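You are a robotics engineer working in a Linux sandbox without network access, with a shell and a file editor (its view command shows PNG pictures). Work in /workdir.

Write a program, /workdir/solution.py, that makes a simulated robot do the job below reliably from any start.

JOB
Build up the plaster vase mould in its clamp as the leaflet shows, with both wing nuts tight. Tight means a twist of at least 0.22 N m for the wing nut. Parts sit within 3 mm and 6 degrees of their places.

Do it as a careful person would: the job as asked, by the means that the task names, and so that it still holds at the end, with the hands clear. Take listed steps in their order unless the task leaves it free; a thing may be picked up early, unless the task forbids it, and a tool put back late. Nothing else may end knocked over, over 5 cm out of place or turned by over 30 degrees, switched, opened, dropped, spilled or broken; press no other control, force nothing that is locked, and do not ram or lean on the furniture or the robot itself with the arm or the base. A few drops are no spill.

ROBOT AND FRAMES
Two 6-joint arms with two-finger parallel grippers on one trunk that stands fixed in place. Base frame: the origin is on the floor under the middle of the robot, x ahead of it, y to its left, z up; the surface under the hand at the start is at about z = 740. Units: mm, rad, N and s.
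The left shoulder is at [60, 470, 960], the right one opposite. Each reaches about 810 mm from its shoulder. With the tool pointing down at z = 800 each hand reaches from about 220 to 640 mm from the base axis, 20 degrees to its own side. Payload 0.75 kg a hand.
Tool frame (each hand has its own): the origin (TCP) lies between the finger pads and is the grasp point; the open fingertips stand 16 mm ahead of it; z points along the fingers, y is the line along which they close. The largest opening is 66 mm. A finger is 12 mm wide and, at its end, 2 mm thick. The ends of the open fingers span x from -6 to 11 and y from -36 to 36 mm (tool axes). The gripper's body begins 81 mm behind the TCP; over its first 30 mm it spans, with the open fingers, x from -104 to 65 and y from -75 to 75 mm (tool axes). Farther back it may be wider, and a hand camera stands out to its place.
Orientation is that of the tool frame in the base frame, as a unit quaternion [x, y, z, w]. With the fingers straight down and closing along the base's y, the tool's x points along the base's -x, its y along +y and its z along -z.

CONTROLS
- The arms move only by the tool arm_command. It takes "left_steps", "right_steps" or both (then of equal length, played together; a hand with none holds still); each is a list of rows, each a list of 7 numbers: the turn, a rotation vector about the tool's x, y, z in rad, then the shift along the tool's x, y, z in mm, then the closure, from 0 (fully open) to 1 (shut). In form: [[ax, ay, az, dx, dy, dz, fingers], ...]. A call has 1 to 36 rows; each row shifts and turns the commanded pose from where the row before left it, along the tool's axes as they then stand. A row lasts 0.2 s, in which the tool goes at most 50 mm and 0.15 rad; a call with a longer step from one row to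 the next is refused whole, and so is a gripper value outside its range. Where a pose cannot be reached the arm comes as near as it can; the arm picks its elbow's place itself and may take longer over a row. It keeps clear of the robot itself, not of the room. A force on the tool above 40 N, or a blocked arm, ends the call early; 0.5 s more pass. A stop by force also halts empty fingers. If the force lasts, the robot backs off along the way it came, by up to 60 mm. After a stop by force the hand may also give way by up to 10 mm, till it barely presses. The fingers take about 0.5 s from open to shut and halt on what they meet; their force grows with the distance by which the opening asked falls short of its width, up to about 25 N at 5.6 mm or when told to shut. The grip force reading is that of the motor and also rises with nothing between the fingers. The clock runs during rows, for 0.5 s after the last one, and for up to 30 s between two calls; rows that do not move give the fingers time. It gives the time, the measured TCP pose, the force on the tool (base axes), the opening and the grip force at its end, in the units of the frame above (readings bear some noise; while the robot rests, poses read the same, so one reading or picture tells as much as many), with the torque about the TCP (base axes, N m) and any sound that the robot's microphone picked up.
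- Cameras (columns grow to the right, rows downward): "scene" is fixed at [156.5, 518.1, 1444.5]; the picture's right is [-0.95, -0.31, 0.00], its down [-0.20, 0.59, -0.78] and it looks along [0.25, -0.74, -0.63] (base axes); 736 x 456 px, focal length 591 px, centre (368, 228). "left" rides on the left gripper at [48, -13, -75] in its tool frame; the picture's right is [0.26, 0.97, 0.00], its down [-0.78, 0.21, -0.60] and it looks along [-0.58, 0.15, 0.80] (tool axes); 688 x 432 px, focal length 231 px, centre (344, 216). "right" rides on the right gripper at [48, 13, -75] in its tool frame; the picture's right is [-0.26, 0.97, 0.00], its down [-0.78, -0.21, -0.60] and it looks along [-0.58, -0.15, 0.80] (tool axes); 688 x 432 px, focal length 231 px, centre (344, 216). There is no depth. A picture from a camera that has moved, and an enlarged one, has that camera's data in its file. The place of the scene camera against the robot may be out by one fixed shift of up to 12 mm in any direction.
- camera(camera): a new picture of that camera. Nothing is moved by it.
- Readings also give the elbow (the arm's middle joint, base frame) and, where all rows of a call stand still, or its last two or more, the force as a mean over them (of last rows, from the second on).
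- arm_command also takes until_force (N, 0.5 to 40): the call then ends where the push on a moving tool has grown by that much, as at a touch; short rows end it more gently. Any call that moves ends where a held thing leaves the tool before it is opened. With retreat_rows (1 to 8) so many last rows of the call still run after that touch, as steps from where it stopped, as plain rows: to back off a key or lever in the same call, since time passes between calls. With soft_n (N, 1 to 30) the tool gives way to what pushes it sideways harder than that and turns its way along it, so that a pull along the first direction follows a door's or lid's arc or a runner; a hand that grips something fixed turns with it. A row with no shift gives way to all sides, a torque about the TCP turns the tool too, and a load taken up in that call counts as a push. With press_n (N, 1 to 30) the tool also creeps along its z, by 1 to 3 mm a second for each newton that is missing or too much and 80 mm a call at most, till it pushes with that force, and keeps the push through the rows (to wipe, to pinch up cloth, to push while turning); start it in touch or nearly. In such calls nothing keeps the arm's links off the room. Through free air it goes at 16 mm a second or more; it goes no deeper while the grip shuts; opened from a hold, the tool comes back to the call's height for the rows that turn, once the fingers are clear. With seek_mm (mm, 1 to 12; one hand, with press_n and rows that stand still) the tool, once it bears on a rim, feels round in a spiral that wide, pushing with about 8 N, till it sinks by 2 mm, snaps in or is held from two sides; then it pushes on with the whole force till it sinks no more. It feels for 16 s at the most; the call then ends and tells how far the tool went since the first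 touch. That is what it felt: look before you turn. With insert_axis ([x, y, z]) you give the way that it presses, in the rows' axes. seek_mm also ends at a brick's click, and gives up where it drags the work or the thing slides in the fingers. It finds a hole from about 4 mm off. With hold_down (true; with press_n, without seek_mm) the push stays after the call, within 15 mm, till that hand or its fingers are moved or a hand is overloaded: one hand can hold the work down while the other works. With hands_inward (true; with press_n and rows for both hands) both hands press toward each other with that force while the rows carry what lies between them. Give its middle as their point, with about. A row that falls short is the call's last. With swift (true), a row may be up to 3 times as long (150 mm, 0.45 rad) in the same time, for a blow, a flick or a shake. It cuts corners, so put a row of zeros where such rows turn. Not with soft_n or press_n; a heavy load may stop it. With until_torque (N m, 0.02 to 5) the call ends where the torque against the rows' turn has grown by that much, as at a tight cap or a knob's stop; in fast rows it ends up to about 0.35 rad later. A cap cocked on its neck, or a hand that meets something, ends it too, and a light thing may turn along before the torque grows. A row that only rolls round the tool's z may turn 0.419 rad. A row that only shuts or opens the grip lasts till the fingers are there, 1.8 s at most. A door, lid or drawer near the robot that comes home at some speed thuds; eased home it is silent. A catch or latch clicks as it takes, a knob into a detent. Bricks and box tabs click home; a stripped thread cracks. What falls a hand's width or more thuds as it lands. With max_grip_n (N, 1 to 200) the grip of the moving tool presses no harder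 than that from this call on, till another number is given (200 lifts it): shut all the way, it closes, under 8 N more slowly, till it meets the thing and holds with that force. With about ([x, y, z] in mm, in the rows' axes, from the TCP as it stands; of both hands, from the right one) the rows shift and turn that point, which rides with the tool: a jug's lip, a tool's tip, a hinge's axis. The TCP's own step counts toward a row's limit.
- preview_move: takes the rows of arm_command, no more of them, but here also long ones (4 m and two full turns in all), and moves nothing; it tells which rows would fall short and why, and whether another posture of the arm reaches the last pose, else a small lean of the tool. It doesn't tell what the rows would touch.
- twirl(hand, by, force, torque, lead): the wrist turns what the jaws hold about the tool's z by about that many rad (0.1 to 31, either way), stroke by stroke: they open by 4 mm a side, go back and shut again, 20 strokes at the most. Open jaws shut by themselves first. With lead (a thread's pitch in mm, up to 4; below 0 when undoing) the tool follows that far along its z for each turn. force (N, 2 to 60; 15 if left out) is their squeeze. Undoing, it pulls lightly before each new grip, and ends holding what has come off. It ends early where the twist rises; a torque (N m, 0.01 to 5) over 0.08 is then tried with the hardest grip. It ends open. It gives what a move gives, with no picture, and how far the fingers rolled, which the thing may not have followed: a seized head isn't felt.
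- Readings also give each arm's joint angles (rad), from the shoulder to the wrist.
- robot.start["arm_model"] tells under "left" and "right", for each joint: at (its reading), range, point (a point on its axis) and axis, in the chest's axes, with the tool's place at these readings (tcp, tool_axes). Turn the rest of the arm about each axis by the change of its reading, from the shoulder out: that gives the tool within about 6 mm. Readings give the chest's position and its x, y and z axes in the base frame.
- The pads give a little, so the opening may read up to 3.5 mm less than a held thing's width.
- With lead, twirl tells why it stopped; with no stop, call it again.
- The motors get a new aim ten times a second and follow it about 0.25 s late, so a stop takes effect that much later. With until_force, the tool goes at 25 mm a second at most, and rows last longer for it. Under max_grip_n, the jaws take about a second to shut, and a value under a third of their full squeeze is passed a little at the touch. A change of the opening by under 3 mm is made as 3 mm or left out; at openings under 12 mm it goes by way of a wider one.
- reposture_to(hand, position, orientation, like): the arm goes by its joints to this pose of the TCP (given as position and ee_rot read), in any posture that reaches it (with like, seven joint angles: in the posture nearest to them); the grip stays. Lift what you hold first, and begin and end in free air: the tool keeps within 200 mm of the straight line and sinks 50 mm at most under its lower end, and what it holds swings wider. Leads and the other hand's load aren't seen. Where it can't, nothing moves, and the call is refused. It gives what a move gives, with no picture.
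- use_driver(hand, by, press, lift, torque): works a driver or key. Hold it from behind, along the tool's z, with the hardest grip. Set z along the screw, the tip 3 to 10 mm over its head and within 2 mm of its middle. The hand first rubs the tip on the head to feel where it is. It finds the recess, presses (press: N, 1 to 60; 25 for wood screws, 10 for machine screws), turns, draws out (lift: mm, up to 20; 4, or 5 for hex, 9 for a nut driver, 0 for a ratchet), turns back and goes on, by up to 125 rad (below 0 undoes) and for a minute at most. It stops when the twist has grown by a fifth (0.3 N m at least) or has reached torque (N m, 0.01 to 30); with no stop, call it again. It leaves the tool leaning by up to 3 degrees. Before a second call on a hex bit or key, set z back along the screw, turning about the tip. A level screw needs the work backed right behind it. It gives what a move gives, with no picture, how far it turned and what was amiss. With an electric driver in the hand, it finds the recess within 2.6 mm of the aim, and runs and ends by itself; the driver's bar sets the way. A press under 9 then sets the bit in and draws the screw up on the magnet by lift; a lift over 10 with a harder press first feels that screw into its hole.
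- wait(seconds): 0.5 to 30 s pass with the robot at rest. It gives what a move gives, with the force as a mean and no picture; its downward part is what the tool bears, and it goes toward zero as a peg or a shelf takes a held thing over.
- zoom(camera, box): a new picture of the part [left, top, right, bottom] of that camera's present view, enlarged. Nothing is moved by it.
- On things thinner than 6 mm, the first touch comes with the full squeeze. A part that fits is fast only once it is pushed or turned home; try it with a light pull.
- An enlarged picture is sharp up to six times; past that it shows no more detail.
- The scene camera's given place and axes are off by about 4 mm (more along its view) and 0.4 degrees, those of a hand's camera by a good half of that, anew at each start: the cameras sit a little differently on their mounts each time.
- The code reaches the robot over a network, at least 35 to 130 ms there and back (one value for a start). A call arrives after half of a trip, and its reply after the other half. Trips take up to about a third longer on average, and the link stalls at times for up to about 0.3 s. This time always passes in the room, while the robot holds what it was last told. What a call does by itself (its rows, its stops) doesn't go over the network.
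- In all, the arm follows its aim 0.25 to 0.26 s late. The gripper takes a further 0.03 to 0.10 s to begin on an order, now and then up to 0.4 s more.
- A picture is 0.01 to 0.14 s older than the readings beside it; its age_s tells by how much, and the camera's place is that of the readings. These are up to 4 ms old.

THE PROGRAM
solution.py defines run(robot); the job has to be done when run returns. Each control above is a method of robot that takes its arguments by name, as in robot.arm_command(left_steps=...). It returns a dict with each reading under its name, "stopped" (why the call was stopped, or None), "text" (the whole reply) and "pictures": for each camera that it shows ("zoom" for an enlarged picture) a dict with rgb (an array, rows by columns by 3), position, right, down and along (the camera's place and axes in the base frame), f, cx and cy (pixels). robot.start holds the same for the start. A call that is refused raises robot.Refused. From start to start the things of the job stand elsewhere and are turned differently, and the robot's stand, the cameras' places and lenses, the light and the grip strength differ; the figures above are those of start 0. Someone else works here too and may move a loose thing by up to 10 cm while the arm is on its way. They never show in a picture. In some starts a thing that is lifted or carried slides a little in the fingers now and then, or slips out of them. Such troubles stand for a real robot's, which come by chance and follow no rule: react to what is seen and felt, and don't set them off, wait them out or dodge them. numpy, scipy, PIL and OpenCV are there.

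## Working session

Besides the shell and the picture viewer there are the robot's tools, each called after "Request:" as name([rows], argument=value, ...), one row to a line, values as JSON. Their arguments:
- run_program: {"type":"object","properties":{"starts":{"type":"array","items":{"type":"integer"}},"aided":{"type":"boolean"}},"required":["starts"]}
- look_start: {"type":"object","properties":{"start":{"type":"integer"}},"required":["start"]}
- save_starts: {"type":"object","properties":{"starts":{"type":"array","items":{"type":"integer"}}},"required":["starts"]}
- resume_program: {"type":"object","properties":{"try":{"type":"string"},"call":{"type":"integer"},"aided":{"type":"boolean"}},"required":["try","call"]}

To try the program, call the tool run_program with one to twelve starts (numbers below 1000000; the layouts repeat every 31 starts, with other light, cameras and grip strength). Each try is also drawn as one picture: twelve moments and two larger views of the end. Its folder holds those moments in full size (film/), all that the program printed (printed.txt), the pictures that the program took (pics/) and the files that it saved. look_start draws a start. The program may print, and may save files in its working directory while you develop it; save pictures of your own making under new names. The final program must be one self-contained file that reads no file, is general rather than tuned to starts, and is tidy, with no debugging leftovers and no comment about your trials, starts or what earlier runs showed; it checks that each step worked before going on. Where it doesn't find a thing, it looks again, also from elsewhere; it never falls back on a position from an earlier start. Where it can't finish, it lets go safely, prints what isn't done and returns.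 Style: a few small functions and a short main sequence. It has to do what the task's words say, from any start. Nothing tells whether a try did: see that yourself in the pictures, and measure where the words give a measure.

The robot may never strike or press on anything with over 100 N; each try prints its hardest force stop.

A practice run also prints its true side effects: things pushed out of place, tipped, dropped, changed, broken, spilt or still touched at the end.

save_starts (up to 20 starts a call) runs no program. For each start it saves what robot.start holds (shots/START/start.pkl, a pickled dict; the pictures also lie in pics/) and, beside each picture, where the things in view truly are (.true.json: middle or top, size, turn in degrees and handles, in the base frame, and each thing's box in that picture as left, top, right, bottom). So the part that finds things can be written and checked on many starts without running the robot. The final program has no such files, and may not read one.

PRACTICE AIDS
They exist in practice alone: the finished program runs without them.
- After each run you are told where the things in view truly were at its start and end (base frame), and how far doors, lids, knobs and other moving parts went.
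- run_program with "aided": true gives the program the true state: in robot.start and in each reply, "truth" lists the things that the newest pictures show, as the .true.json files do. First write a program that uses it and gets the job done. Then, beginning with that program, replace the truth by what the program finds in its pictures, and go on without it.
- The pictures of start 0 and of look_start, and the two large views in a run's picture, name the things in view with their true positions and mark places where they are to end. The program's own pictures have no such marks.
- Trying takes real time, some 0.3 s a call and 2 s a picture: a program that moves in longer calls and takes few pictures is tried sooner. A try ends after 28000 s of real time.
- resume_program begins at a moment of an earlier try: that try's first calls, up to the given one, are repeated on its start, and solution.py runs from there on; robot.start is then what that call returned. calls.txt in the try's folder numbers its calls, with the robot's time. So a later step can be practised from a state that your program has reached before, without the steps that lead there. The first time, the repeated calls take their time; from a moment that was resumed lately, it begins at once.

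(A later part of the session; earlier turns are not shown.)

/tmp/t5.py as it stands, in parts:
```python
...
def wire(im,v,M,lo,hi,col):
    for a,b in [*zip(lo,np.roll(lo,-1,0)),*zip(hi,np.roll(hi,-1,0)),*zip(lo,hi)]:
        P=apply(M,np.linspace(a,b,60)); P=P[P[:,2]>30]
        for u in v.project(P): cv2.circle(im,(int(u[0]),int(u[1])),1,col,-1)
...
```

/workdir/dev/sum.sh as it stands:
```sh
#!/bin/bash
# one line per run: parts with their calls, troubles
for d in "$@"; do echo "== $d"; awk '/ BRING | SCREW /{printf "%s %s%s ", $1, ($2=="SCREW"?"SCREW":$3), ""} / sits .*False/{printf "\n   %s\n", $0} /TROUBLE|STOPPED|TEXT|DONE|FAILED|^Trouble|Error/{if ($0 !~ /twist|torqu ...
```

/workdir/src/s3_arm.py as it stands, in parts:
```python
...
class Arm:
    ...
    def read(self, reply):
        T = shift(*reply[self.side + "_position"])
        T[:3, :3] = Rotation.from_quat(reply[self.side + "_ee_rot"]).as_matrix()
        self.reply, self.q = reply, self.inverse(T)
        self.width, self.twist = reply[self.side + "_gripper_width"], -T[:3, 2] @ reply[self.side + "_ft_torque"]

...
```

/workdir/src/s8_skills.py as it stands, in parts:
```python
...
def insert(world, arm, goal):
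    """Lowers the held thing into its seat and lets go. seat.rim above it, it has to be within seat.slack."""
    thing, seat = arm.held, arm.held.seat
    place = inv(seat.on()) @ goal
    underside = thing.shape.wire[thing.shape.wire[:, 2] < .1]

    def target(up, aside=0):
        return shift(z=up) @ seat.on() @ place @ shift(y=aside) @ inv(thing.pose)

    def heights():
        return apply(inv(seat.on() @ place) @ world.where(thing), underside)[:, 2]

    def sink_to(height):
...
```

```bash
cd /workdir && python3 - <<'E'
import sys; sys.path.insert(0,'dev')
p='src/s8_skills.py'; s=open(p).read()
s=s.replace("thing.shape.wire[thing.shape.wire[:, 2] < .1]","thing.shape.wire[thing.shape.wire[:, 2] < thing.shape.low[2] + .1]")
open(p,'w').write(s)
E
dev/sum.sh 027_start{39,48,10,14,47,11,12,18,34,37,38,46}
```

```text
== 027_start39
22 wing 42 foot 
    56 STOPPED arm_command stopped in row 4 (right hand): the held thing left the tool; the commanded pose is now the measured one
    58 TROUBLE the right arm was stopped: stopped in row 4 (right hand): the held thing left the tool; the commanded pose is now the 
   116 FAILED Traceback (most recent call last):
       _build(w); log('DONE')

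== 027_start48
21 foot 51 mould 
    63 STOPPED arm_command stopped in row 7 (left hand): the held thing left the tool; the commanded pose is now the measured one
    65 TROUBLE the left arm was stopped: stopped in row 7 (left hand): the held thing left the tool; the commanded pose is now the me
   125 FAILED Traceback (most recent call last):
       _build(w); log('DONE')

== 027_start10
21 foot 82 mould 
   184 TROUBLE the mould half has slid in the fingers
   333 TROUBLE the mould half has slid in the fingers
   357 TROUBLE the mould half has slid in the fingers
   453 FAILED Traceback (most recent call last):
       _build(w); log('DONE')

== 027_start14
21 wing 
    32 STOPPED arm_command stopped in row 7 (right hand): the held thing left the tool; the commanded pose is now the measured one
    34 TROUBLE the right arm was stopped: stopped in row 7 (right hand): the held thing left the tool; the commanded pose is now the 
52 wing 71 foot 102 mould 194 mould 231 mould 
   235   sits mould half False [3.3 0.2 0.1 0.5]
322 mould 
   326   sits mould half False [4.4 0.1 0.2 0.2]
360 mould 362 band 
   381 FAILED Traceback (most recent call last):
       _build(w); log('DONE')
   ValueError: cannot convert float NaN to integer
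       _build(w); log('DONE')
   ValueError: cannot convert float NaN to integer

== 027_start47
20 foot 76 mould 110 mould 142 mould 144 band 
   166 FAILED Traceback (most recent call last):
       _build(w); log('DONE')
   ValueError: cannot convert float NaN to integer
       _build(w); log('DONE')
   ValueError: cannot convert float NaN to integer

== 027_start11
21 foot 57 mould 
    88 STOPPED arm_command stopped in row 5 (right hand): the held thing left the tool; the commanded pose is now the measured one
    90 TROUBLE the right arm was stopped: stopped in row 5 (right hand): the held thing left the tool; the commanded pose is now the 
   147   sits mould half False [3.8 0.1 0.2 0.5]
   168 TROUBLE the mould half has slid in the fingers
191 mould 
   204 STOPPED arm_command stopped in row 4 (left hand): the held thing left the tool; the commanded pose is now the measured one
   206 TROUBLE the left arm was stopped: stopped in row 4 (left hand): the held thing left the tool; the commanded pose is now the me
   242 TROUBLE the mould half has slid in the fingers
   285   sits mould half False [10.4  0.2  0.3  0.7]
327 mould 329 band 
   341 TROUBLE the band has slid in the fingers
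   351 FAILED Traceback (most recent call last):
       _build(w); log('DONE')
   ValueError: cannot convert float NaN to integer
       _build(w); log('DONE')
   ValueError: cannot convert float NaN to integer

== 027_start12
22 wing 46 wing 66 foot 103 mould 
   141 TROUBLE the mould half has slid in the fingers
207 mould 241 mould 243 band 
   261 FAILED Traceback (most recent call last):
       _build(w); log('DONE')
   ValueError: cannot convert float NaN to integer
       _build(w); log('DONE')
   ValueError: cannot convert float NaN to integer

== 027_start18
22 collar 
    27 TROUBLE the collar is not where it was
48 foot 79 mould 
   111 STOPPED arm_command stopped in row 7 (right hand): the held thing left the tool; the commanded pose is now the measured one
   113 TROUBLE the right arm was stopped: stopped in row 7 (right hand): the held thing left the tool; the commanded pose is now the 
   147 TROUBLE the mould half has slid in the fingers
184 mould 223 mould 225 band 
   243 FAILED Traceback (most recent call last):
       _build(w); log('DONE')
   ValueError: cannot convert float NaN to integer
       _build(w); log('DONE')
   ValueError: cannot convert float NaN to integer

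== 027_start34
21 foot 55 mould 
    83 TROUBLE the mould half is not where it was
141 mould 198 mould 200 band 
   218 FAILED Traceback (most recent call last):
       _build(w); log('DONE')
   ValueError: cannot convert float NaN to integer
       _build(w); log('DONE')
   ValueError: cannot convert float NaN to integer

== 027_start37
21 wing 43 wing 66 foot 114 mould 170 mould 217 mould 219 band 
   242 FAILED Traceback (most recent call last):
       _build(w); log('DONE')
   ValueError: cannot convert float NaN to integer
       _build(w); log('DONE')
   ValueError: cannot convert float NaN to integer

== 027_start38
21 foot 
    21 TROUBLE found no way to move the foot piece
41 bar 120 mould 228 mould 262 mould 264 band 
   304 FAILED Traceback (most recent call last):
       _build(w); log('DONE')
   ValueError: cannot convert float NaN to integer
       _build(w); log('DONE')
   ValueError: cannot convert float NaN to integer

== 027_start46
21 foot 100 mould 154 mould 184 mould 186 band 
   219 FAILED Traceback (most recent call last):
       _build(w); log('DONE')
   ValueError: cannot convert float NaN to integer
       _build(w); log('DONE')
   ValueError: cannot convert float NaN to integer
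```

```bash
cd /workdir && awk '$1>=42 && $1<=116' runs/027_start39/log.txt | cut -c1-200 | head -90; ls runs/027_start39; cat dev/crop.py dev/tr.py dev/mont.py
```

```text
 42 look r wi100 wi94 fo96 ba99 co97 cl94 ba99 mo76 dtool [-0.8 -0.7  0.1  0.   0.  -0.1] 
 42   search wing nut 0.47
 42   locate wing nut True [-159.9   87.7    8.4   55.3   76.4   52.1]
 42 SAVED 42
 42 BRING foot piece t318
 42   plan right goal final w36 lean 0 t321
 42 PICK right foot piece w36 lean 0 tw 0 at [-187.9  -27.7    0.1    0.1    0.1  -98. ] t321
 44   travel [-0.4  1.7  0.8  0.1  0.1  0.2]
 45 look r fo87 cl96 dtool [ 0.1 -0.   0.4  0.3 -0.2  0.1] 
 46   move  miss [ 0.1 -0.7  0.8  0.2 -0.3  0.4] F [2.4 0.  2.7]
 47 look r fo90 cl96 dtool [ 0.3  0.2 -0.2  0.  -0.  -0.1] 
 48   move  miss [ 0.4 -1.1 -0.  -0.3  0.2 -0.3] F [2.4 0.5 2.5]
 48   trim True [ 0.4 -1.1 -0.  -0.3  0.2 -0.3]
 49   move  miss [ 1.6  0.7  0.5  0.1 -0.5 -0. ] F [-8.2 -3.4  4.1]
 50   grip 0 -> 35.0 32.5N
 51   move  miss [ 1.5  1.2  6.   0.3 -0.5 -0. ] F [-1.2  0.  -6.6]
 52 look r fo80 cl94 dtool [-0.2 -0.2 -0.2  0.1  0.   0.1] dheld[-0.5 -0.  -0.  -0.2  0.5  0.1]
 52   check_hold 0.8 [-189.4  -27.6   24.4   -0.1    0.9  -98.1]
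 52   pick in hand vs plan [ 1.2  1.   0.5 -0.   0.   0.1]
 52   plan right goal final w36 lean 0 t348
 52 INSERT  t348
 52 CARRY  t348
 54 look r fo54 cl95 co97 ba99 wi100 ba85 mo95 dtool [-0.7 -0.3  0.1 -0.   0.3 -0. ] dheld[ 0.6  1.1 -0.8  0.4  0.6 -0.2]
 55 look r anew fo91 cl94 co97 ba99 wi100 ba86 mo97 dtool [ 0.  0.  0. -0. -0. -0.] dheld[-0.5 -1.  -6.  -0.4 -0.8  0.1]
 55   check_hold 7.0 [ -31.4   27.9  231.    -1.    -1.  -179. ]
 56 STOPPED arm_command stopped in row 4 (right hand): the held thing left the tool; the commanded pose is now the measured one
 57   grip 66 -> 66.1 0.1N
 58   move  miss [26.4 24.4 55.7  9.3 -9.5  0.4] F [ 2.5  1.3 -2.7]
 58 TROUBLE the right arm was stopped: stopped in row 4 (right hand): the held thing left the tool; the commanded pose is now the measured one
 58 SURVEY  t373
 59   travel [ 2.4 -0.1 -9.4 -0.7  0.4 -0.3]
 60 look r co92 ba90 cl80 mo!45 mo93 dtool [-0.1  0.1 -0.1  0.1  0.1  0.2] 
 61   travel [-0.4  3.8 -6.7 -0.6  1.1 -0.1]
 62 look r ba97 wi87 ba95 wi98 co96 cl61 mo!40 dtool [ 0.  -0.1 -0.1 -0.   0.   0. ] 
 63   travel [-0.1  1.1  4.9 -0.2 -0.8  0.2]
 64 look r cl94 mo89 dtool [-0.1 -0.1  0.2 -0.2 -0.1 -0.2] 
 65   travel [-0.6 -0.1 -1.  -0.6  0.1  0.4]
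 66 look r wi100 wi88 ba98 co100 ba98 cl97 mo89 dtool [-0.2  0.3 -0.5  0.   0.1  0.1] 
 67   travel [ 0.4  5.  -2.5 -0.6  1.3  0. ]
 69   travel [ 2.2  0.9 10.2 -0.8 -0.6  0.4]
 70 look l mo92 ba100 co76 cl76 wi73 mo91 ba73 dtool [ 0.7  0.6  0.3 -0.  -0.1  0. ] 
 71   travel [ 1.2  0.5  1.3 -0.2 -0.3 -0.1]
 72 look l mo70 ba98 co72 cl79 mo76 wi70 ba99 wi74 dtool [ 0.1  0.7  0.5 -0.1  0.2 -0. ] 
 73   travel [ 0.5  1.4  2.8  0.1 -0.1  0.3]
 74 look l cl83 mo86 dtool [-0.8 -0.4 -0.5  0.1 -0.1 -0. ] 
 75   travel [-0.7 -0.4  1.7 -0.2  0.  -0.1]
 76 look l mo58 mo53 cl86 ba77 dtool [ 3.7 -0.  -1.5 -0.3  0.2 -0.3] 
 76   search foot piece 0.19
 76   locate foot piece False 
 76 SURVEY  t440
 77   travel [ 1.1 -3.2 -4.6  0.2  1.5 -0.3]
 79   travel [-0.9 -2.  12.5  0.6 -1.5  0.1]
 80 look r co94 cl81 ba98 mo79 mo95 dtool [-0.2 -0.2  0.3  0.1  0.1 -0.1] 
 81   travel [ 0.8  1.  -1.1 -0.1  0.3 -0.6]
 82 look r ba98 wi82 wi98 ba97 co95 cl91 mo55 dtool [ 0.4 -0.3 -0.2 -0.1  0.1  0.2] 
 83   travel [ 0.1 -0.6  6.6  0.1 -1.1 -0. ]
 84 look r cl83 mo100 dtool [-0.1  0.2 -0.2  0.   0.1 -0.1] 
 85   travel [ 0.4  0.7  0.3  0.5 -0.1  0.1]
 86 look r wi100 wi93 ba96 co97 cl88 ba95 mo71 mo92 dtool [0.1 0.1 0.5 0.  0.1 0. ] 
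 87   travel [ 0.4 -0.4 -3.9 -0.7  1.3  0.2]
 89   travel [ 5.1  1.3  8.8 -0.6 -1.1  0.1]
 90 look l mo55 co74 cl72 wi60 ba96 wi75 mo86 dtool [ 0.5 -1.   2.1  0.3  0.4  0.2] 
 91   travel [-0.7  0.3  1.7 -0.1  0.  -0.2]
 92 look l mo70 ba97 co!33 cl61 mo80 dtool [-0.7 -0.7 -0.1  0.1 -0.2 -0. ] 
 93   travel [ 1.1  2.2  3.   0.3 -0.4 -0. ]
 94 look l cl85 mo90 dtool [-0.2 -0.2 -0.5  0.3 -0.1  0.2] 
 95   travel [-0.  -1.4  0.6 -0.7 -0.1 -0. ]
 96 look l mo63 mo62 cl68 ba91 co51 dtool [ 2.5 -0.  -0.3 -0.3  0.3 -0.2] 
 96   search foot piece 0.21
 96   locate foot piece False 
 96 SURVEY  t519
 97   travel [ 1.  -1.8 -4.4  0.3  1.7  0.2]
 99   travel [-1.3 -0.5  5.8  0.3 -0.4  0.3]
100 look r co100 wi89 cl80 mo55 wi91 mo93 dtool [ 0.3 -0.   0.4 -0.1 -0.  -0.2] 
101   travel [ 1.3  1.3 -1.4 -0.4 -0.  -0.1]
102 look r wi92 ba95 ba100 co93 wi88 cl71 mo96 dtool [-0.5 -0.  -0.1 -0.1 -0.   0.2] 
103   travel [ 0.8 -0.6  6.   0.5 -0.5 -0.4]
104 look r wi94 cl95 ba100 dtool [-0.1 -0.5  0.1  0.1 -0.  -0. ] 
105   travel [-0.2 -1.2 -0.9  0.1  0.3  0.2]
106 look r wi100 wi79 ba95 co95 ba99 cl81 mo83 dtool [-0.4  0.5 -0.3 -0.  -0.1  0. ] 
107   travel [ 2.5  0.5 -3.1 -0.4  1.1 -0. ]
109   travel [ 0.4  0.8  7.5 -0.2 -0.6  0.1]
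110 look l mo92 cl70 co62 ba99 ba90 dtool [-2.9  0.5 -0.3  0.1 -0.2  0.5] 
111   travel [-1.4 -0.7  1.5 -0.3 -0.  -0.1]
112 look l mo82 ba99 cl84 mo70 dtool [ 0.6  1.4  0.5 -0.1  0.2 -0.1] 
113   travel [ 0.9 -0.1  4.3 -0.4 -0.4  0.1]
114 look l mo81 cl77 dtool [-1.3 -0.8 -0.5  0.  -0.2  0. ] 
115   travel [-0.3  0.4 -0.  -0.1 -0.2 -0.1]
116 look l mo64 mo!34 cl76 co!43 wi79 wi84 ba71 dtool [ 2.1 -1.1 -1.7 -0.2  0.1 -0.4] 
116   search foot piece 0.14
calls.txt
film
film.png
log.txt
ov
pics
printed.txt
solution.py
state022.pkl
state042.pkl
exec(open('/workdir/dev/off.py').read())
# usage: crop.py out name run:call ...   -> raw + overlay crops round the named thing nearest to the tool
def crop(run,call,name,half=45,scale=4):
    w,arm,pic=at(run,call)
    t=min([t for t in w.things if t.name.startswith(name) and t.pose is not None],key=lambda t:norm((w.where(t)-arm.tool())[:3,3]))
    M=w.relative(arm,t)[0]; u=arm.view.project(apply(M,t.shape.middle[None]))[0]
    half=int(max(half,1.3*t.shape.radius*231/M[2,3])); scale=180/half
    out=[]
    for im in (cv2.resize(np.asarray(pic['rgb']),None,fx=scale,fy=scale,interpolation=cv2.INTER_CUBIC),overlay(w,arm,pic,scale)):
        c=cv2.getRectSubPix(im,(360,360),tuple(map(float,u*scale))).copy(); cv2.putText(c,f'{run[-7:]}:{call} {t.support:.2f}',(3,14),0,.45,(255,255,0)); out.append(c)
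    return out
if __name__=='__main__':
    ims=[]
    for a in sys.argv[3:]:
        r,c=a.split(':'); ims+=crop(r,int(c),sys.argv[2])
    grid(ims,sys.argv[1],4)
import pickle,sys,glob
# tr.py RUN name call... : truth of the named things
run,name=sys.argv[1:3]
calls=[int(c) for c in sys.argv[3:]] or sorted(int(f[-7:-4]) for f in glob.glob(f'/workdir/runs/{run}/ov/*.pic'))
last=None
for c in calls:
    s,p,t=pickle.load(open(f'/workdir/runs/{run}/ov/{c:03d}.pic','rb'))
    o=' | '.join('%s %s y%g t%g'%(x['name'][-4:],[int(v) for v in x['centre']],x['yaw'],x['tilt']) for x in t if any(n in x['name'] for n in name.split(',')))
    if o and o!=last: print(c,o); last=o
import sys
from PIL import Image, ImageDraw
def mont(files, out, cols=2, scale=1.0, rot=False):
    ims=[Image.open(f).convert('RGB') for f in files]
    w=int(max(i.width for i in ims)*scale); h=int(max(i.height for i in ims)*scale)
    rows=(len(ims)+cols-1)//cols
    W=Image.new('RGB',(w*cols,h*rows))
    for k,i in enumerate(ims):
        if rot: i=i.rotate(180)
        i=i.resize((int(i.width*scale),int(i.height*scale)),Image.LANCZOS)
        ImageDraw.Draw(i).text((3,3),files[k].split('/')[-1],fill=(255,255,0))
        W.paste(i,((k%cols)*w,(k//cols)*h))
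    W.save(out)
if __name__=='__main__':
    a=sys.argv[1:]
    rot=False
    if a[0]=='-r': rot=True; a=a[1:]
    mont(a[3:],a[0],int(a[1]),float(a[2]),rot)
```

```bash
cd /workdir && awk '$1>=51 && $1<=125' runs/027_start48/log.txt | cut -c1-200 | head -70
```

```text
 51 look r fo70 cl92 ba98 wi93 co99 mo89 dtool [-0.3  0.6 -0.7  0.2 -0.  -0.1] 
 51   inspect foot piece [   0.6    0.1   18.2    0.2   -0.1 -179.4] [0.6 0.2 0.1 0.6] s0.71
 51   sits foot piece True [0.6 0.2 0.1 0.6]
 51   plan left table shift w26 lean 42 t283
 51 SAVED 51
 51 BRING mould half t283
 51   plan left table shift w26 lean 42 t289
 51 PICK left mould half w26 lean 42 tw 0 at [ 252.3 -109.9    0.    -0.1    0.1  172.7] t289
 53   travel [ 5.   1.8 -2.3 -0.6  1.6 -0.1]
 55   travel [ 0.3 -0.3 13.  -0.9 -1.   0.5]
 56 look l mo94 mo97 dtool [-0.2 -0.   0.2 -0.2 -0.1  0.1] 
 57   move  miss [ 0.5 -0.5  4.9 -0.2 -0.4 -0.1] F [ 1.8 -1.1  2.1]
 58 look l mo90 mo98 dtool [-0.3 -0.2 -0.  -0.1 -0.   0. ] 
 59   move  miss [ 1.  -2.8  3.8  0.  -0.7 -0.3] F [-10.1   9.1   2.2]
 60   trim True [-1.3  1.1 -1.6  0.7 -0.1  0.2]
 61   move  miss [-1.6  0.6 -4.1  0.1  0.2  0.1] F [-11.8   8.3   4.2]
 62   grip 0 -> 28.6 31.7N
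 63 STOPPED arm_command stopped in row 7 (left hand): the held thing left the tool; the commanded pose is now the measured one
 64   grip 66 -> 65.9 0.1N
 65   move  miss [  1.7   3.  -13.5   1.    1.1   0.2] F [ 0.5 -0.6 -4.5]
 65 TROUBLE the left arm was stopped: stopped in row 7 (left hand): the held thing left the tool; the commanded pose is now the measured one
 65 SURVEY  t340
 67   travel [ 5.1 -6.6 -3.4  1.2  2.3 -0.4]
 69   travel [-0.8 -1.7  8.   0.4 -0.9 -0. ]
 70 look r fo82 ba100 ba99 cl91 wi93 co99 dtool [ 0.1 -0.2  0.2  0.   0.   0. ] 
 71   travel [-0.   1.9  0.4  0.2  0.1  0.1]
 72 look r wi95 ba88 ba99 fo81 cl99 wi91 mo87 dtool [ 0.  -0.3 -0.2 -0.  -0.1 -0. ] 
 73   travel [-0.1 -0.5  3.6  0.1 -0.6 -0.1]
 74 look r ba100 fo71 cl92 dtool [-0.3 -0.   0.1  0.1  0.1  0.1] 
 75   travel [ 0.  -1.2  0.9 -0.2 -0.3  0.2]
 76 look r ba98 wi89 fo70 cl95 ba98 dtool [-0.3 -0.1 -0.2  0.  -0.  -0.1] 
 77   travel [ 1.8  0.1 -2.1 -0.3  1.4 -0.3]
 79   travel [-1.  -0.4 15.7 -1.6 -0.8  0.1]
 80 look l ba100 mo95 fo71 cl95 wi83 ba85 dtool [ 0.1 -0.2 -0.6  0.  -0.2 -0. ] 
 81   travel [-1.2 -0.6  4.4 -0.5 -0.3  0.1]
 82 look l wi93 ba100 co96 mo92 wi90 cl97 ba95 dtool [ 0.1  0.1  0.3 -0.1  0.1 -0.1] 
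 83   travel [-0.4  0.9  3.2 -0.1 -0.4  0.2]
 84 look l mo92 fo64 cl90 dtool [ 0.1  0.3 -0.1  0.1 -0.  -0.1] 
 85   travel [ 1.7 -0.9  0.6 -0.5 -0.1 -0.3]
 86 look l co90 mo88 wi88 ba95 fo60 cl94 ba75 dtool [-0.8 -0.8  0.3 -0.  -0.   0.1] 
 86   search mould half 0.23
 86   locate mould half False 
 86 SURVEY  t426
 87   travel [ 0.7 -1.6 -3.1  0.4  2.  -0.1]
 89   travel [-0.6 -1.8  6.2  0.2 -0.8 -0.4]
 90 look r fo77 cl95 ba99 wi100 mo91 dtool [ 0.1  0.7 -0.1 -0.  -0.1  0.1] 
 91   travel [-0.8  3.  -0.7  0.2  0.4  0.2]
 92 look r wi90 ba91 ba100 fo74 cl95 wi87 dtool [ 0.3 -0.2  0.5  0.   0.1  0.1] 
 93   travel [ 0.1  0.4  3.7 -0.3 -0.8  0. ]
 94 look r ba98 fo74 cl95 mo80 dtool [-0.3 -0.5 -0.5  0.   0.2 -0. ] 
 95   travel [ 1.1 -0.6  1.3 -0.3 -0.4  0.2]
 96 look r ba96 wi95 fo81 cl96 ba98 wi89 mo80 co98 dtool [-0.1  0.4  1.   0.3 -0.   0. ] 
 98   travel [ 1.6  0.9 -1.8 -0.1  1.8 -0. ]
100   travel [-0.   0.7 11.7 -0.7 -1.  -0.1]
101 look l ba100 co100 fo71 cl95 mo92 ba80 dtool [-0.3  0.2 -0.1 -0.   0.1  0.1] 
102   travel [ 0.4 -0.8  3.6 -0.3 -0.3  0.3]
103 look l ba100 wi85 co98 fo72 cl98 mo89 ba81 dtool [-0.2  0.4 -0.2  0.1 -0.1 -0.1] 
104   travel [-1.1  0.4 -0.5 -0.2 -0.2 -0.3]
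105 look l co98 wi93 mo88 ba99 fo80 cl93 wi82 dtool [-0.3 -0.5 -0.1  0.1 -0.   0. ] 
105   search mould half 0.23
105   locate mould half False 
105 SURVEY  t510
106   travel [ 2.3 -1.4 -2.4  0.5  1.4 -0. ]
108   travel [-4.   1.5  5.4  0.7 -0.2  0.3]
109 look r ba100 fo86 cl94 ba99 wi100 co100 mo90 dtool [ 0.1  0.1 -0.3 -0.1  0.1 -0.2] 
110   travel [ 0.9  0.  -0.1 -0.1 -0.2 -0.2]
111 look r wi100 ba95 ba100 fo74 cl95 dtool [ 0.  -0.1 -0.2  0.  -0.   0.1] 
112   travel [-1.8  1.1  3.1  0.1 -0.5  0.3]
113 look r ba91 cl94 dtool [-0.5  0.1 -0.3 -0.1 -0.   0. ] 
114   travel [ 1.3 -0.   1.5 -0.3 -0.4 -0.1]
```

```bash
cd /workdir && python3 dev/tr.py 027_start39 foot; python3 dev/tr.py 027_start48 half | tail -8; ls runs/027_start39/film | head -20; cat runs/027_start39/printed.txt | head; python3 dev/mont.py pics/m.png 2 1 runs/027_start39/ov/{055,060}.jpg runs/027_start48/ov/{058,084}.jpg
```

```text
4 iece [517, -268, 754] y-8 t0 | foot [470, 460, 759] y-90 t0
16 iece [517, -268, 754] y-8 t0
20 iece [517, -268, 754] y-8 t0 | foot [470, 460, 759] y-90 t0
52 iece [518, -269, 778] y-8 t1 | foot [470, 460, 759] y-90 t0
54 iece [462, -111, 985] y-89 t1 | foot [470, 460, 759] y-90 t0
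60 iece [406, -64, 764] y157 t165 | foot [470, 460, 759] y-90 t0
70 iece [406, -64, 764] y157 t165
74 iece [406, -64, 764] y157 t165 | foot [470, 460, 759] y-90 t0
90 iece [406, -64, 764] y157 t165
96 iece [406, -64, 764] y157 t165 | foot [470, 460, 759] y-90 t0
110 iece [406, -64, 764] y157 t165
114 iece [406, -64, 764] y157 t165 | foot [470, 460, 759] y-90 t0
3 half [668, 120, 780] y-96 t0 | half [531, 124, 780] y-73 t0
70 half [705, 128, 785] y-97 t40 | half [531, 124, 780] y-73 t0
00_0s.png
01_24s.png
02_41s.png
03_64s.png
04_112s.png
05_141s.png
06_167s.png
07_203s.png
08_249s.png
09_297s.png
10_338s.png
11_383s.png
Not finished: the foot piece was not found. Not in place: bar, band, foot piece, mould half, mould half, collar, wing nut, wing nut. The wing nuts are not both tight.
```

View /workdir/pics/m.png

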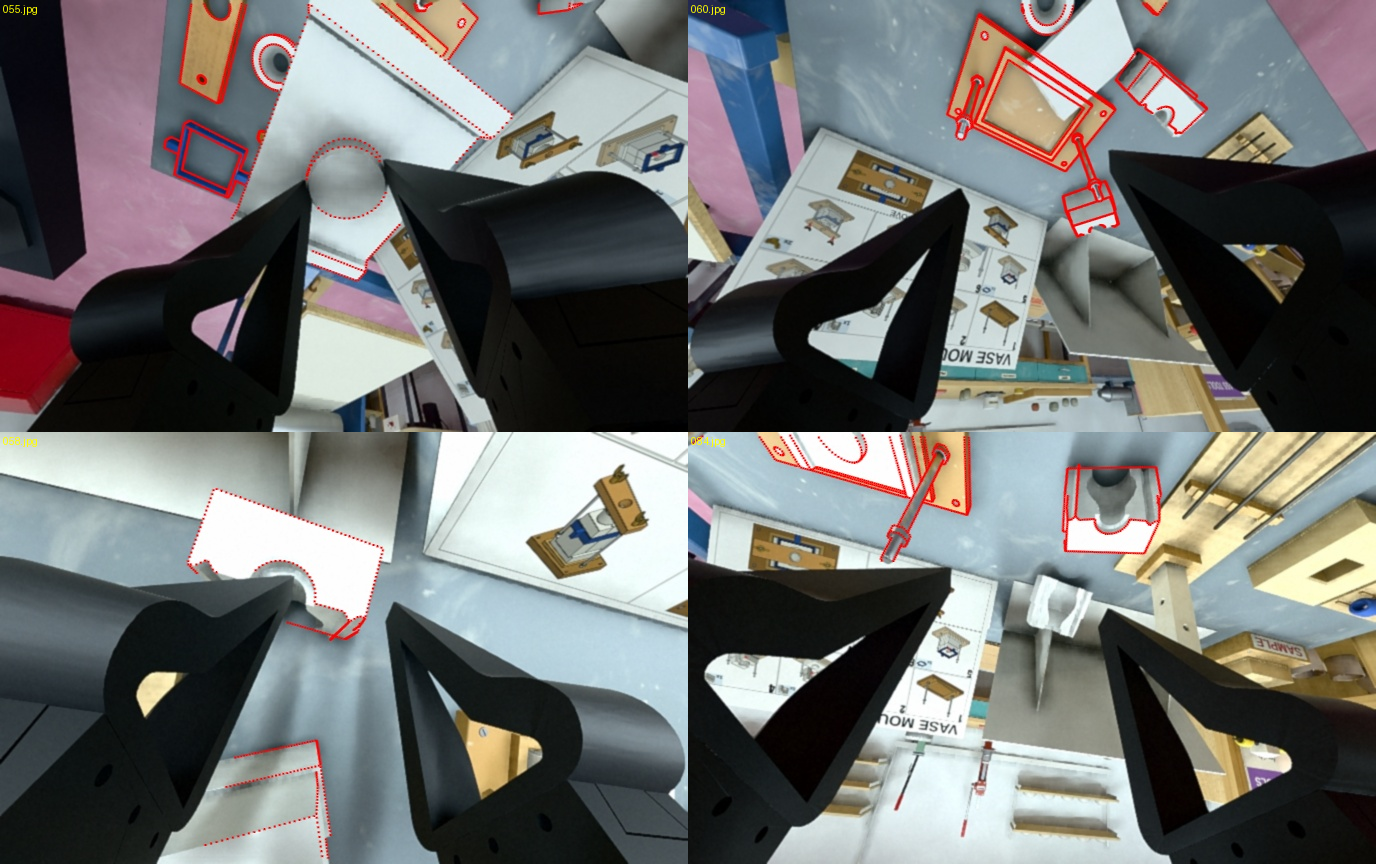

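```bash
cd /workdir && for r in runs/02[2-7]*; do awk -v R=$(basename $r) '/ PICK /{p=$0; pc=$1} /  grip 0 /{g=$5} / (SET_DOWN|INSERT|CARRY|PUT_ASIDE) /{st=$2} /left the tool/ && /STOPPED/{ if (p ~ /./ && !scr) print R, $1, "OUT", st, "row", $7, "|", substr(p,1,95), "| w", g} /has slid/{print R, $1, "slid", st, "|", substr(p,1,95), "| w", g} / SCREW /{scr=1} / BRING /{scr=0} / PICK /{st="lift"}' $r/log.txt; done
```

```text
022_start4 568 OUT lift row 6 | 557 PICK left wing nut w11 lean 20 tw 0 at [139.9  48.8   8.3  56.6  86.5  86.4] t1454 | w 11.1
022_start9 209 OUT INSERT row 3 | 149 PICK left band w11.5 lean 11 tw 0 at [ 0.4 -1.4 83.8 -2.  -0.9 -0.2] t445 | w 13.0
024_start15 187 slid CARRY | 175 PICK left mould half w28 lean 25 tw 0 at [211.7  11.6   0.5   0.2  -0.3 -79.6] t706 | w 29.9
024_start16 34 OUT CARRY row 4 |  20 PICK left wing nut w32 lean 35 tw 0 at [ -73.9 -114.8    8.5   88.9   16.4   16.4] t276 | w 31.6
024_start16 235 OUT CARRY row 8 | 225 PICK left collar w54 lean 7 tw 0 at [207.5 158.6  -0.    0.2  -0.  -65.3] t1051 | w 52.4
024_start16 409 OUT lift row 7 | 398 PICK left wing nut w38 lean 20 tw 0 at [-83.2  -0.6 157.6  -0.3   1.6 -45.5] t1527 | w 37.1
024_start17 222 slid CARRY | 202 PICK right mould half w28 lean 30 tw 0 at [185.9  44.6   0.3   0.1  -0.1 -59.9] t950 | w 31.9
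024_start17 314 slid CARRY | 250 PICK right band w11.5 lean 10 tw 0 at [-169.    63.9   -0.2    0.     0.1   -6.4] t1123 | w 12.9
024_start2 280 slid CARRY | 246 PICK right band w11.5 lean 9 tw 0 at [-172.2  112.9   -0.6   -0.2    0.2  -27.7] t991 | w 12.9
024_start2 330 slid CARRY | 315 PICK right band w11.5 lean 12 tw 0 at [ -0.4   0.6  83.1   8.7   1.9 178.3] t1180 | w 12.9
024_start2 354 slid CARRY | 315 PICK right band w11.5 lean 12 tw 0 at [ -0.4   0.6  83.1   8.7   1.9 178.3] t1180 | w 12.9
024_start5 193 slid CARRY | 177 PICK left mould half w28 lean 14 tw 14 at [232.7  74.9   0.2   0.2  -0.1  54. ] t949 | w 30.0
027_start10 184 slid CARRY | 169 PICK left mould half w29 lean 24 tw 0 at [185.1 -66.8   0.    0.1  -0.  -60. ] t601 | w 32.8
027_start10 333 slid CARRY | 320 PICK left mould half w29 lean 24 tw 0 at [187.4 -68.6   0.2   0.1  -0.  -60.7] t968 | w 30.2
027_start10 357 slid CARRY | 344 PICK left mould half w29 lean 24 tw 0 at [189.7 -66.7   0.2   0.1  -0.  -59.8] t1050 | w 29.3
027_start11 88 OUT CARRY row 5 |  77 PICK right mould half w29 lean 14 tw 0 at [-196.1  -26.1   -0.1   -0.    -0.   179.1] t337 | w 26.7
027_start11 168 slid CARRY | 147 PICK right mould half w29 lean 15 tw 0 at [  1.7  -3.3  36.1  -0.1   0.2 179.5] t552 | w 27.3
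027_start11 204 OUT CARRY row 4 | 191 PICK left mould half w29 lean 15 tw 0 at [ 205.7   10.3    0.     0.1   -0.1 -144. ] t652 | w 27.0
027_start11 242 slid CARRY | 227 PICK left mould half w29 lean 15 tw 0 at [ 226.4   33.8    0.1    0.    -0.  -158.9] t764 | w 27.8
027_start11 341 slid CARRY | 329 PICK right band w13 lean 10 tw 0 at [-189.1   96.8   -0.     0.2    0.1    4.2] t1032 | w 13.0
027_start12 141 slid CARRY | 124 PICK right mould half w26 lean 36 tw 0 at [ 186.5   45.1   -0.    -0.2   -0.2 -179.4] t514 | w 30.5
027_start14 32 OUT lift row 7 |  21 PICK right wing nut w38 lean 21 tw 0 at [  -8.1 -113.2    8.4   89.3   13.2   13.2] t150 | w 37.4
027_start18 111 OUT lift row 7 | 100 PICK right mould half w44 lean 34 tw 0 at [183.6 -68.2   0.1   0.2  -0.1  -0.4] t419 | w 43.0
027_start18 147 slid CARRY | 131 PICK right mould half w26 lean 36 tw 0 at [187.1 -63.2   0.1  -0.   -0.   33.7] t520 | w 25.0
027_start39 56 OUT CARRY row 4 |  42 PICK right foot piece w36 lean 0 tw 0 at [-187.9  -27.7    0.1    0.1    0.1  -98. ] t321 | w 35.0
027_start48 63 OUT lift row 7 |  51 PICK left mould half w26 lean 42 tw 0 at [ 252.3 -109.9    0.    -0.1    0.1  172.7] t289 | w 28.6awk: fatal: cannot open file `runs/023_start17/log.txt' for reading: No such file or directory
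```

```bash
cd /workdir && for r in runs/02[47]*; do awk -v R=$(basename $r) '/ PICK /{n=$4; w=$5; if ($5 !~ /^w[0-9]/) w=$6; first=1} / look .*dheld/{d=$0; sub(/.*dheld/,"",d)} / check_hold /{ if ($3+0 > 3 && !first) print R, $1, n, w, $3, d; first=0}' $r/log.txt; done
```

```text
024_start0 99 mould w28 5.6 [ 3.5 -2.4  0.4 -2.3 -2.8  1.5]
024_start0 101 mould w28 5.1 [ 2.8 -3.   0.8 -2.4 -2.5  0.1]
024_start0 122 mould w28 6.1 [-4.4 -2.2  0.4 -2.   3.4 -0.4]
024_start0 261 collar w54 3.3 [-0.   0.2 -2.8  0.8  0.4  0.3]
024_start0 263 collar w54 3.6 [-0.7  1.1 -1.8  3.1  2.   0.2]
024_start0 296 bar w46 5.8 [-0.7 -0.2 -1.4  0.3  2.4  0.5]
024_start0 298 bar w46 7.2 [ 0.5  0.1 -3.3 -0.1 -2.2 -0.3]
024_start0 341 wing w38 4.8 [ 0.3 -0.1  4.5 -2.1 -0.6 -0.5]
024_start1 157 mould w28 4.7 [ 3.3  0.3 -1.2  0.2 -2.6 -0.1]
024_start15 187 mould w28 10.9 [-1.  -6.8  1.3 -5.1  0.5 -2.1]
024_start16 87 foot w36 3.5 [ 1.2 -0.4 -1.6 -0.4 -1.4  0.3]
024_start16 108 foot w36 6.8 [-0.4  0.  -5.  -0.2 -0.   3.5]
024_start16 206 band w11.5 3.4 [ 0.3  0.4 -1.4  1.7  0.3  0.4]
024_start17 222 mould w28 10.0 [ 7.9 -0.2  0.9 -0.2 -6.4 -0.8]
024_start17 244 mould w28 6.0 [ 5.4  3.8 -3.4  3.9 -3.3  1.9]
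024_start17 285 band w11.5 42.1 [-0.8  0.2 20.6 20.4 -1.1  0.1]
024_start17 296 band w11.5 7.8 [-0.2  0.8  3.3  4.1 -0.4  0.3]
024_start17 306 band w11.5 6.6 [-0.1  0.8  2.6  3.7 -0.2  0.3]
024_start17 309 band w11.5 5.8 [-0.2  0.6  2.4  3.1 -0.3  0.2]
024_start17 314 band w11.5 42.6 [-1.2  3.2 18.2 23.4 -0.7  1.1]
024_start17 352 band w11.5 3.5 [-0.  -0.2  1.6 -1.7  0.   0. ]
024_start17 434 band w11.5 3.8 [-0.1 -0.2  1.9 -1.8 -0.1 -0.1]
024_start17 477 band w11.5 3.2 [ 0.1 -0.2  1.6 -1.6 -0.1  0.1]
024_start17 515 band w11.5 7.1 [ 0.1 -0.2  3.5 -3.4 -0.   0.1]
024_start17 519 band w11.5 6.8 [-0.8 -2.6 -2.3 -3.4 -1.5  0.4]
024_start2 222 mould w28 3.2 [-2.3 -0.9 -0.1 -0.7  1.8  0.1]
024_start2 277 band w11.5 14.4 [-2.   2.   4.3  6.9  0.4  2.6]
024_start2 280 band w11.5 12.9 [-0.5 -0.4 -6.2 -6.   2.7  0.2]
024_start2 292 band w11.5 9.8 [-0.3  0.4  4.7  4.8 -0.2  0.3]
024_start2 330 band w11.5 8.1 [-0.1  0.8  3.3  4.4 -0.8  0.2]
024_start2 341 band w11.5 7.3 [ 0.5  0.9  2.7  4.2 -0.7 -0.1]
024_start2 351 band w11.5 30.0 [ 1.4 -5.2 17.  13.3 -1.8 -0.6]
024_start2 354 band w11.5 10.1 [ 0.   1.4  4.1  5.5  0.3 -0.1]
024_start3 284 mould w28 4.5 [-3.9 -0.6  0.1 -0.4  2.5 -0.6]
024_start3 334 band w11.5 5.3 [-0.4 -0.1  2.5 -2.5  0.3 -0.4]
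024_start3 341 band w11.5 39.2 [  0.5  -5.6  20.5 -17.4  -2.9  -1.3]
024_start3 379 band w11.5 5.0 [-0.2  0.7  1.9  2.9 -0.1  0.3]
024_start5 163 mould w28 4.5 [ 3.3 -0.1  0.5  0.1 -3.  -0.4]
024_start5 193 mould w28 14.1 [-9.2 -6.6  0.2 -5.   8.5  0.4]
024_start8 193 band w11.5 3.7 [ 0.   0.3  1.6  2.  -0.  -0.1]
024_start9 35 foot w36 3.1 [-0.3  0.6 -1.   2.6 -0.1 -0.1]
024_start9 86 foot w36 3.8 [ 0.2  1.4  0.1  3.8 -0.7  0.3]
027_start10 184 mould w29 29.5 [ 23.7   3.7  -2.8   4.2 -15.7   6.1]
027_start10 333 mould w29 37.2 [ 30.1  -2.2   1.3  -1.5 -21.5   6.2]
027_start10 357 mould w29 21.2 [ 17.5   1.6  -2.    1.7 -11.1   3.6]
027_start10 362 mould w29 4.0 [ 1.7 -2.3  1.1 -1.6 -0.7  1.7]
027_start11 37 foot w36 7.3 [-1.2 -1.5 -7.3 -1.7  1.9 -0.2]
027_start11 69 mould w29 3.1 [ 1.6 -0.2 -0.1 -0.2 -1.2 -1.6]
027_start11 71 mould w29 4.3 [ 2.1 -2.6  0.1 -2.1 -1.6 -0.5]
027_start11 141 mould w29 3.7 [-2.7  0.8  0.1  0.4  2.2  0.6]
027_start11 162 mould w29 5.4 [-3.1 -1.5  3.  -1.3  0.8 -1.6]
027_start11 168 mould w29 8.0 [ 1.7  3.1 -6.8  3.3  0.4  0.4]
027_start11 170 mould w29 6.8 [-5.7 -0.5  0.6 -0.3  4.4 -0.4]
027_start11 239 mould w29 3.6 [-1.8 -1.9  0.1 -1.8  1.5 -0. ]
027_start11 242 mould w29 14.1 [-11.3  -2.4  -0.5  -1.4   8.1  -2.1]
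027_start11 264 mould w29 3.4 [-2.  -1.7  0.1 -1.6  1.6 -0. ]
027_start11 341 band w13 12.8 [ 0.1 -0.9 -5.9 -6.3 -0.8 -0. ]
027_start12 38 wing w38 5.1 [ 0.2 -3.   2.8 -9.5 -0.6  1.4]
027_start12 141 mould w26 15.6 [  4.1 -10.5   0.7  -9.4  -3.    2.4]
027_start12 220 mould w29 6.4 [-2.5 -3.4  0.2 -2.6  1.8 -1.8]
027_start12 255 band w13 4.3 [ 0.5  0.1 -1.9  2.1  0.4  0.5]
027_start14 143 mould w29 5.8 [ 4.4 -0.8 -0.1 -0.7 -3.2  2.3]
027_start14 166 mould w29 4.3 [-2.8 -1.9  0.3 -1.6  2.2  0.6]
027_start14 313 mould w29 5.5 [-4.2 -0.3  1.3 -0.3  3.   0. ]
027_start18 147 mould w26 8.2 [-0.5 -7.   0.7 -4.8  0.2  0.8]
027_start39 55 foot w36 7.0 [-0.5 -1.  -6.  -0.4 -0.8  0.1]
```

```bash
cd /workdir && grep -E "PICK|plan |TROUBLE|grip 0|SET_DOWN|PUT_AS|check_hold|locate " runs/027_start10/log.txt | awk '$1>=82' | cut -c1-130 | head -100
```

```text
 82   plan left table final w29 lean 10 t368
 82   plan left table final w29 lean 10 t369
 82 PICK left mould half w29 lean 9 tw -14 at [159.4 -86.   -0.1  -0.2  -0.1  59.1] t369
 94   grip 0 -> 27.3 27.2N
 97   check_hold 16.0 [163.9 -88.9  18.6  -0.8  -1.3  53.9]
 97   pick in hand vs plan [-0.3 -3.6  1.3 -1.2  0.   9.5]
 97   plan left table final w29 lean 10 t411
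 97 SET_DOWN  t411
100   check_hold 0.4 [ 219.5  -35.4   73.3   -0.9   -1.  -150.1]
102   check_hold 0.7 [ 221.3  -33.    31.7   -0.3   -1.1 -150.6]
107   plan left goal final w29 lean 24 t446
107 PICK left mould half w29 lean 25 tw 0 at [ 222.3  -29.9   -0.2   -0.1   -0.1 -149.6] t446
115   grip 0 -> 29.0 26.7N
117   check_hold 20.7 [ 208.5  -33.1   20.4  -13.9   -2.8 -143.3]
117   pick in hand vs plan [ 17.5  -1.3  -0.8  -0.3 -11.7   5.4]
117   plan left table final w29 lean 13 t470
117 SET_DOWN  t470
120   check_hold 0.2 [187.  -73.5  71.7  -0.1  -0.7 -58.8]
122   check_hold 0.1 [184.  -73.   32.7  -0.6  -0.2 -60.1]
129   plan left goal final w29 lean 24 t520
129 PICK left mould half w29 lean 24 tw 0 at [186.4 -69.3  -0.1   0.1   0.  -59.4] t520
136   grip 0 -> 28.7 27.1N
138   check_hold 6.9 [190.6 -64.3  15.4   4.7  -1.6 -59.4]
138   pick in hand vs plan [ 0.1  2.8 -6.3  4.   0.2  0.3]
138   plan left table final w29 lean 25 t539
138 SET_DOWN  t539
140   check_hold 0.1 [184.7 -69.7  28.3  -0.1  -0.1 -60. ]
148   plan left goal final w29 lean 24 t560
148 PICK left mould half w29 lean 24 tw 0 at [188.2 -68.1  -0.1  -0.    0.1 -61. ] t560
155   grip 0 -> 28.1 27.7N
157   check_hold 8.1 [191.2 -69.1  16.8   2.1  -1.5 -57.5]
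157   pick in hand vs plan [ 1.7  0.6 -5.4  2.  -0.7  3.3]
157   plan left table final w29 lean 24 t576
157 SET_DOWN  t576
159   check_hold 0.2 [183.9 -70.4  32.7  -0.4   0.2 -60. ]
169   plan left goal final w29 lean 24 t601
169 PICK left mould half w29 lean 24 tw 0 at [185.1 -66.8   0.    0.1  -0.  -60. ] t601
176   grip 0 -> 32.8 26.8N
178   check_hold 6.4 [183.9 -67.4  22.   -5.1   1.7 -61.3]
178   pick in hand vs plan [ 0.6 -6.1  3.  -6.3 -1.7 -1.9]
178   plan left goal final w29 lean 24 t617
181   check_hold 1.9 [  34.8   39.1  259.6   -2.2    0.6 -178.2]
184   check_hold 29.5 [ -25.3   -6.7   66.9  -25.3   -5.4 -172.7]
184 TROUBLE the mould half has slid in the fingers
184   plan left table final w29 lean 7 t650
184 SET_DOWN  t650
187   check_hold 0.2 [194.7 -53.  220.6  -0.6   0.6 -57.3]
189   check_hold 0.1 [184.9 -66.9  33.8  -0.7   0.3 -60.1]
196   plan left goal final w29 lean 24 t698
196 PICK left mould half w29 lean 24 tw 0 at [184.4 -69.4   0.    0.1  -0.  -60.1] t698
204   grip 0 -> 24.9 25.2N
206   check_hold 5.8 [184.8 -70.8  21.1   1.6  -0.8 -58.6]
206   pick in hand vs plan [ 1.2 -0.1 -5.4  1.4 -0.3  1.4]
206   plan left table final w29 lean 24 t718
206 SET_DOWN  t718
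208   check_hold 0.2 [184.9 -69.8  27.4   0.3   0.1 -59.8]
214   plan left goal final w29 lean 25 t735
214 PICK left mould half w29 lean 25 tw 0 at [184.8 -66.7   0.1   0.   -0.1 -60. ] t735
221   grip 0 -> 29.0 27.0N
223   check_hold 23.8 [195.7 -79.2  18.4  -5.2 -10.  -52.7]
223   pick in hand vs plan [ 17.   -1.2  -1.2  -0.2 -11.3   6.8]
223   plan left table final w29 lean 13 t753
223 SET_DOWN  t753
225   check_hold 1.0 [185.2 -69.6  32.1  -0.5  -0.6 -60. ]
232   plan left goal final w29 lean 25 t777
232 PICK left mould half w29 lean 25 tw 0 at [184.5 -67.8   0.1   0.   -0.  -61.4] t777
239   grip 0 -> 29.3 27.0N
241   check_hold 21.7 [193.7 -79.8  20.2  -5.9 -10.1 -55.2]
241   pick in hand vs plan [ 17.9  -1.7   0.1  -0.7 -12.1   5.8]
241   plan left table final w29 lean 12 t795
241 SET_DOWN  t795
243   check_hold 0.2 [186.1 -70.5  31.3  -0.2  -0.1 -59.5]
250   plan left goal final w29 lean 25 t817
250 PICK left mould half w29 lean 24 tw 0 at [186.1 -68.9   0.1   0.1  -0.  -60.3] t817
258   grip 0 -> 29.0 27.2N
260   check_hold 22.0 [195.9 -82.4  20.9  -5.2 -10.  -53.8]
260   pick in hand vs plan [ 17.4  -1.8  -0.8  -0.7 -11.5   6.1]
260   plan left table final w29 lean 13 t834
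260 SET_DOWN  t834
262   check_hold 0.1 [182.3 -71.8  33.4  -0.8  -0.1 -60. ]
269   plan left goal final w29 lean 25 t855
269 PICK left mould half w29 lean 24 tw 0 at [185.9 -68.7   0.1   0.1  -0.  -60. ] t855
276   grip 0 -> 26.7 26.2N
278   check_hold 6.1 [189.3 -71.1  17.9   1.2  -1.7 -57.4]
278   pick in hand vs plan [ 2.9 -0.9 -5.1  0.8 -1.4  2.2]
278   plan left table final w29 lean 23 t876
278 SET_DOWN  t876
280   check_hold 0.2 [183.5 -71.4  32.3  -0.4  -0.2 -59.9]
285   plan left goal final w29 lean 25 t893
285 PICK left mould half w29 lean 24 tw 0 at [187.5 -67.9   0.2   0.1  -0.  -60. ] t893
292   grip 0 -> 30.2 26.5N
294   check_hold 22.0 [196.9 -80.9  20.8  -5.7 -10.4 -53.5]
294   pick in hand vs plan [ 17.6  -1.9  -0.1  -0.8 -11.9   6.2]
294   plan left table final w29 lean 13 t910
294 SET_DOWN  t910
296   check_hold 0.3 [185.2 -70.1  33.   -0.4  -0.  -59.6]
301   plan left goal final w29 lean 25 t927
301 PICK left mould half w29 lean 24 tw 0 at [185.5 -70.6   0.2   0.1  -0.  -60.4] t927
310   grip 0 -> 27.0 24.0N
312   check_hold 8.3 [189.4 -74.7  20.1  -0.   -3.3 -57.2]
```

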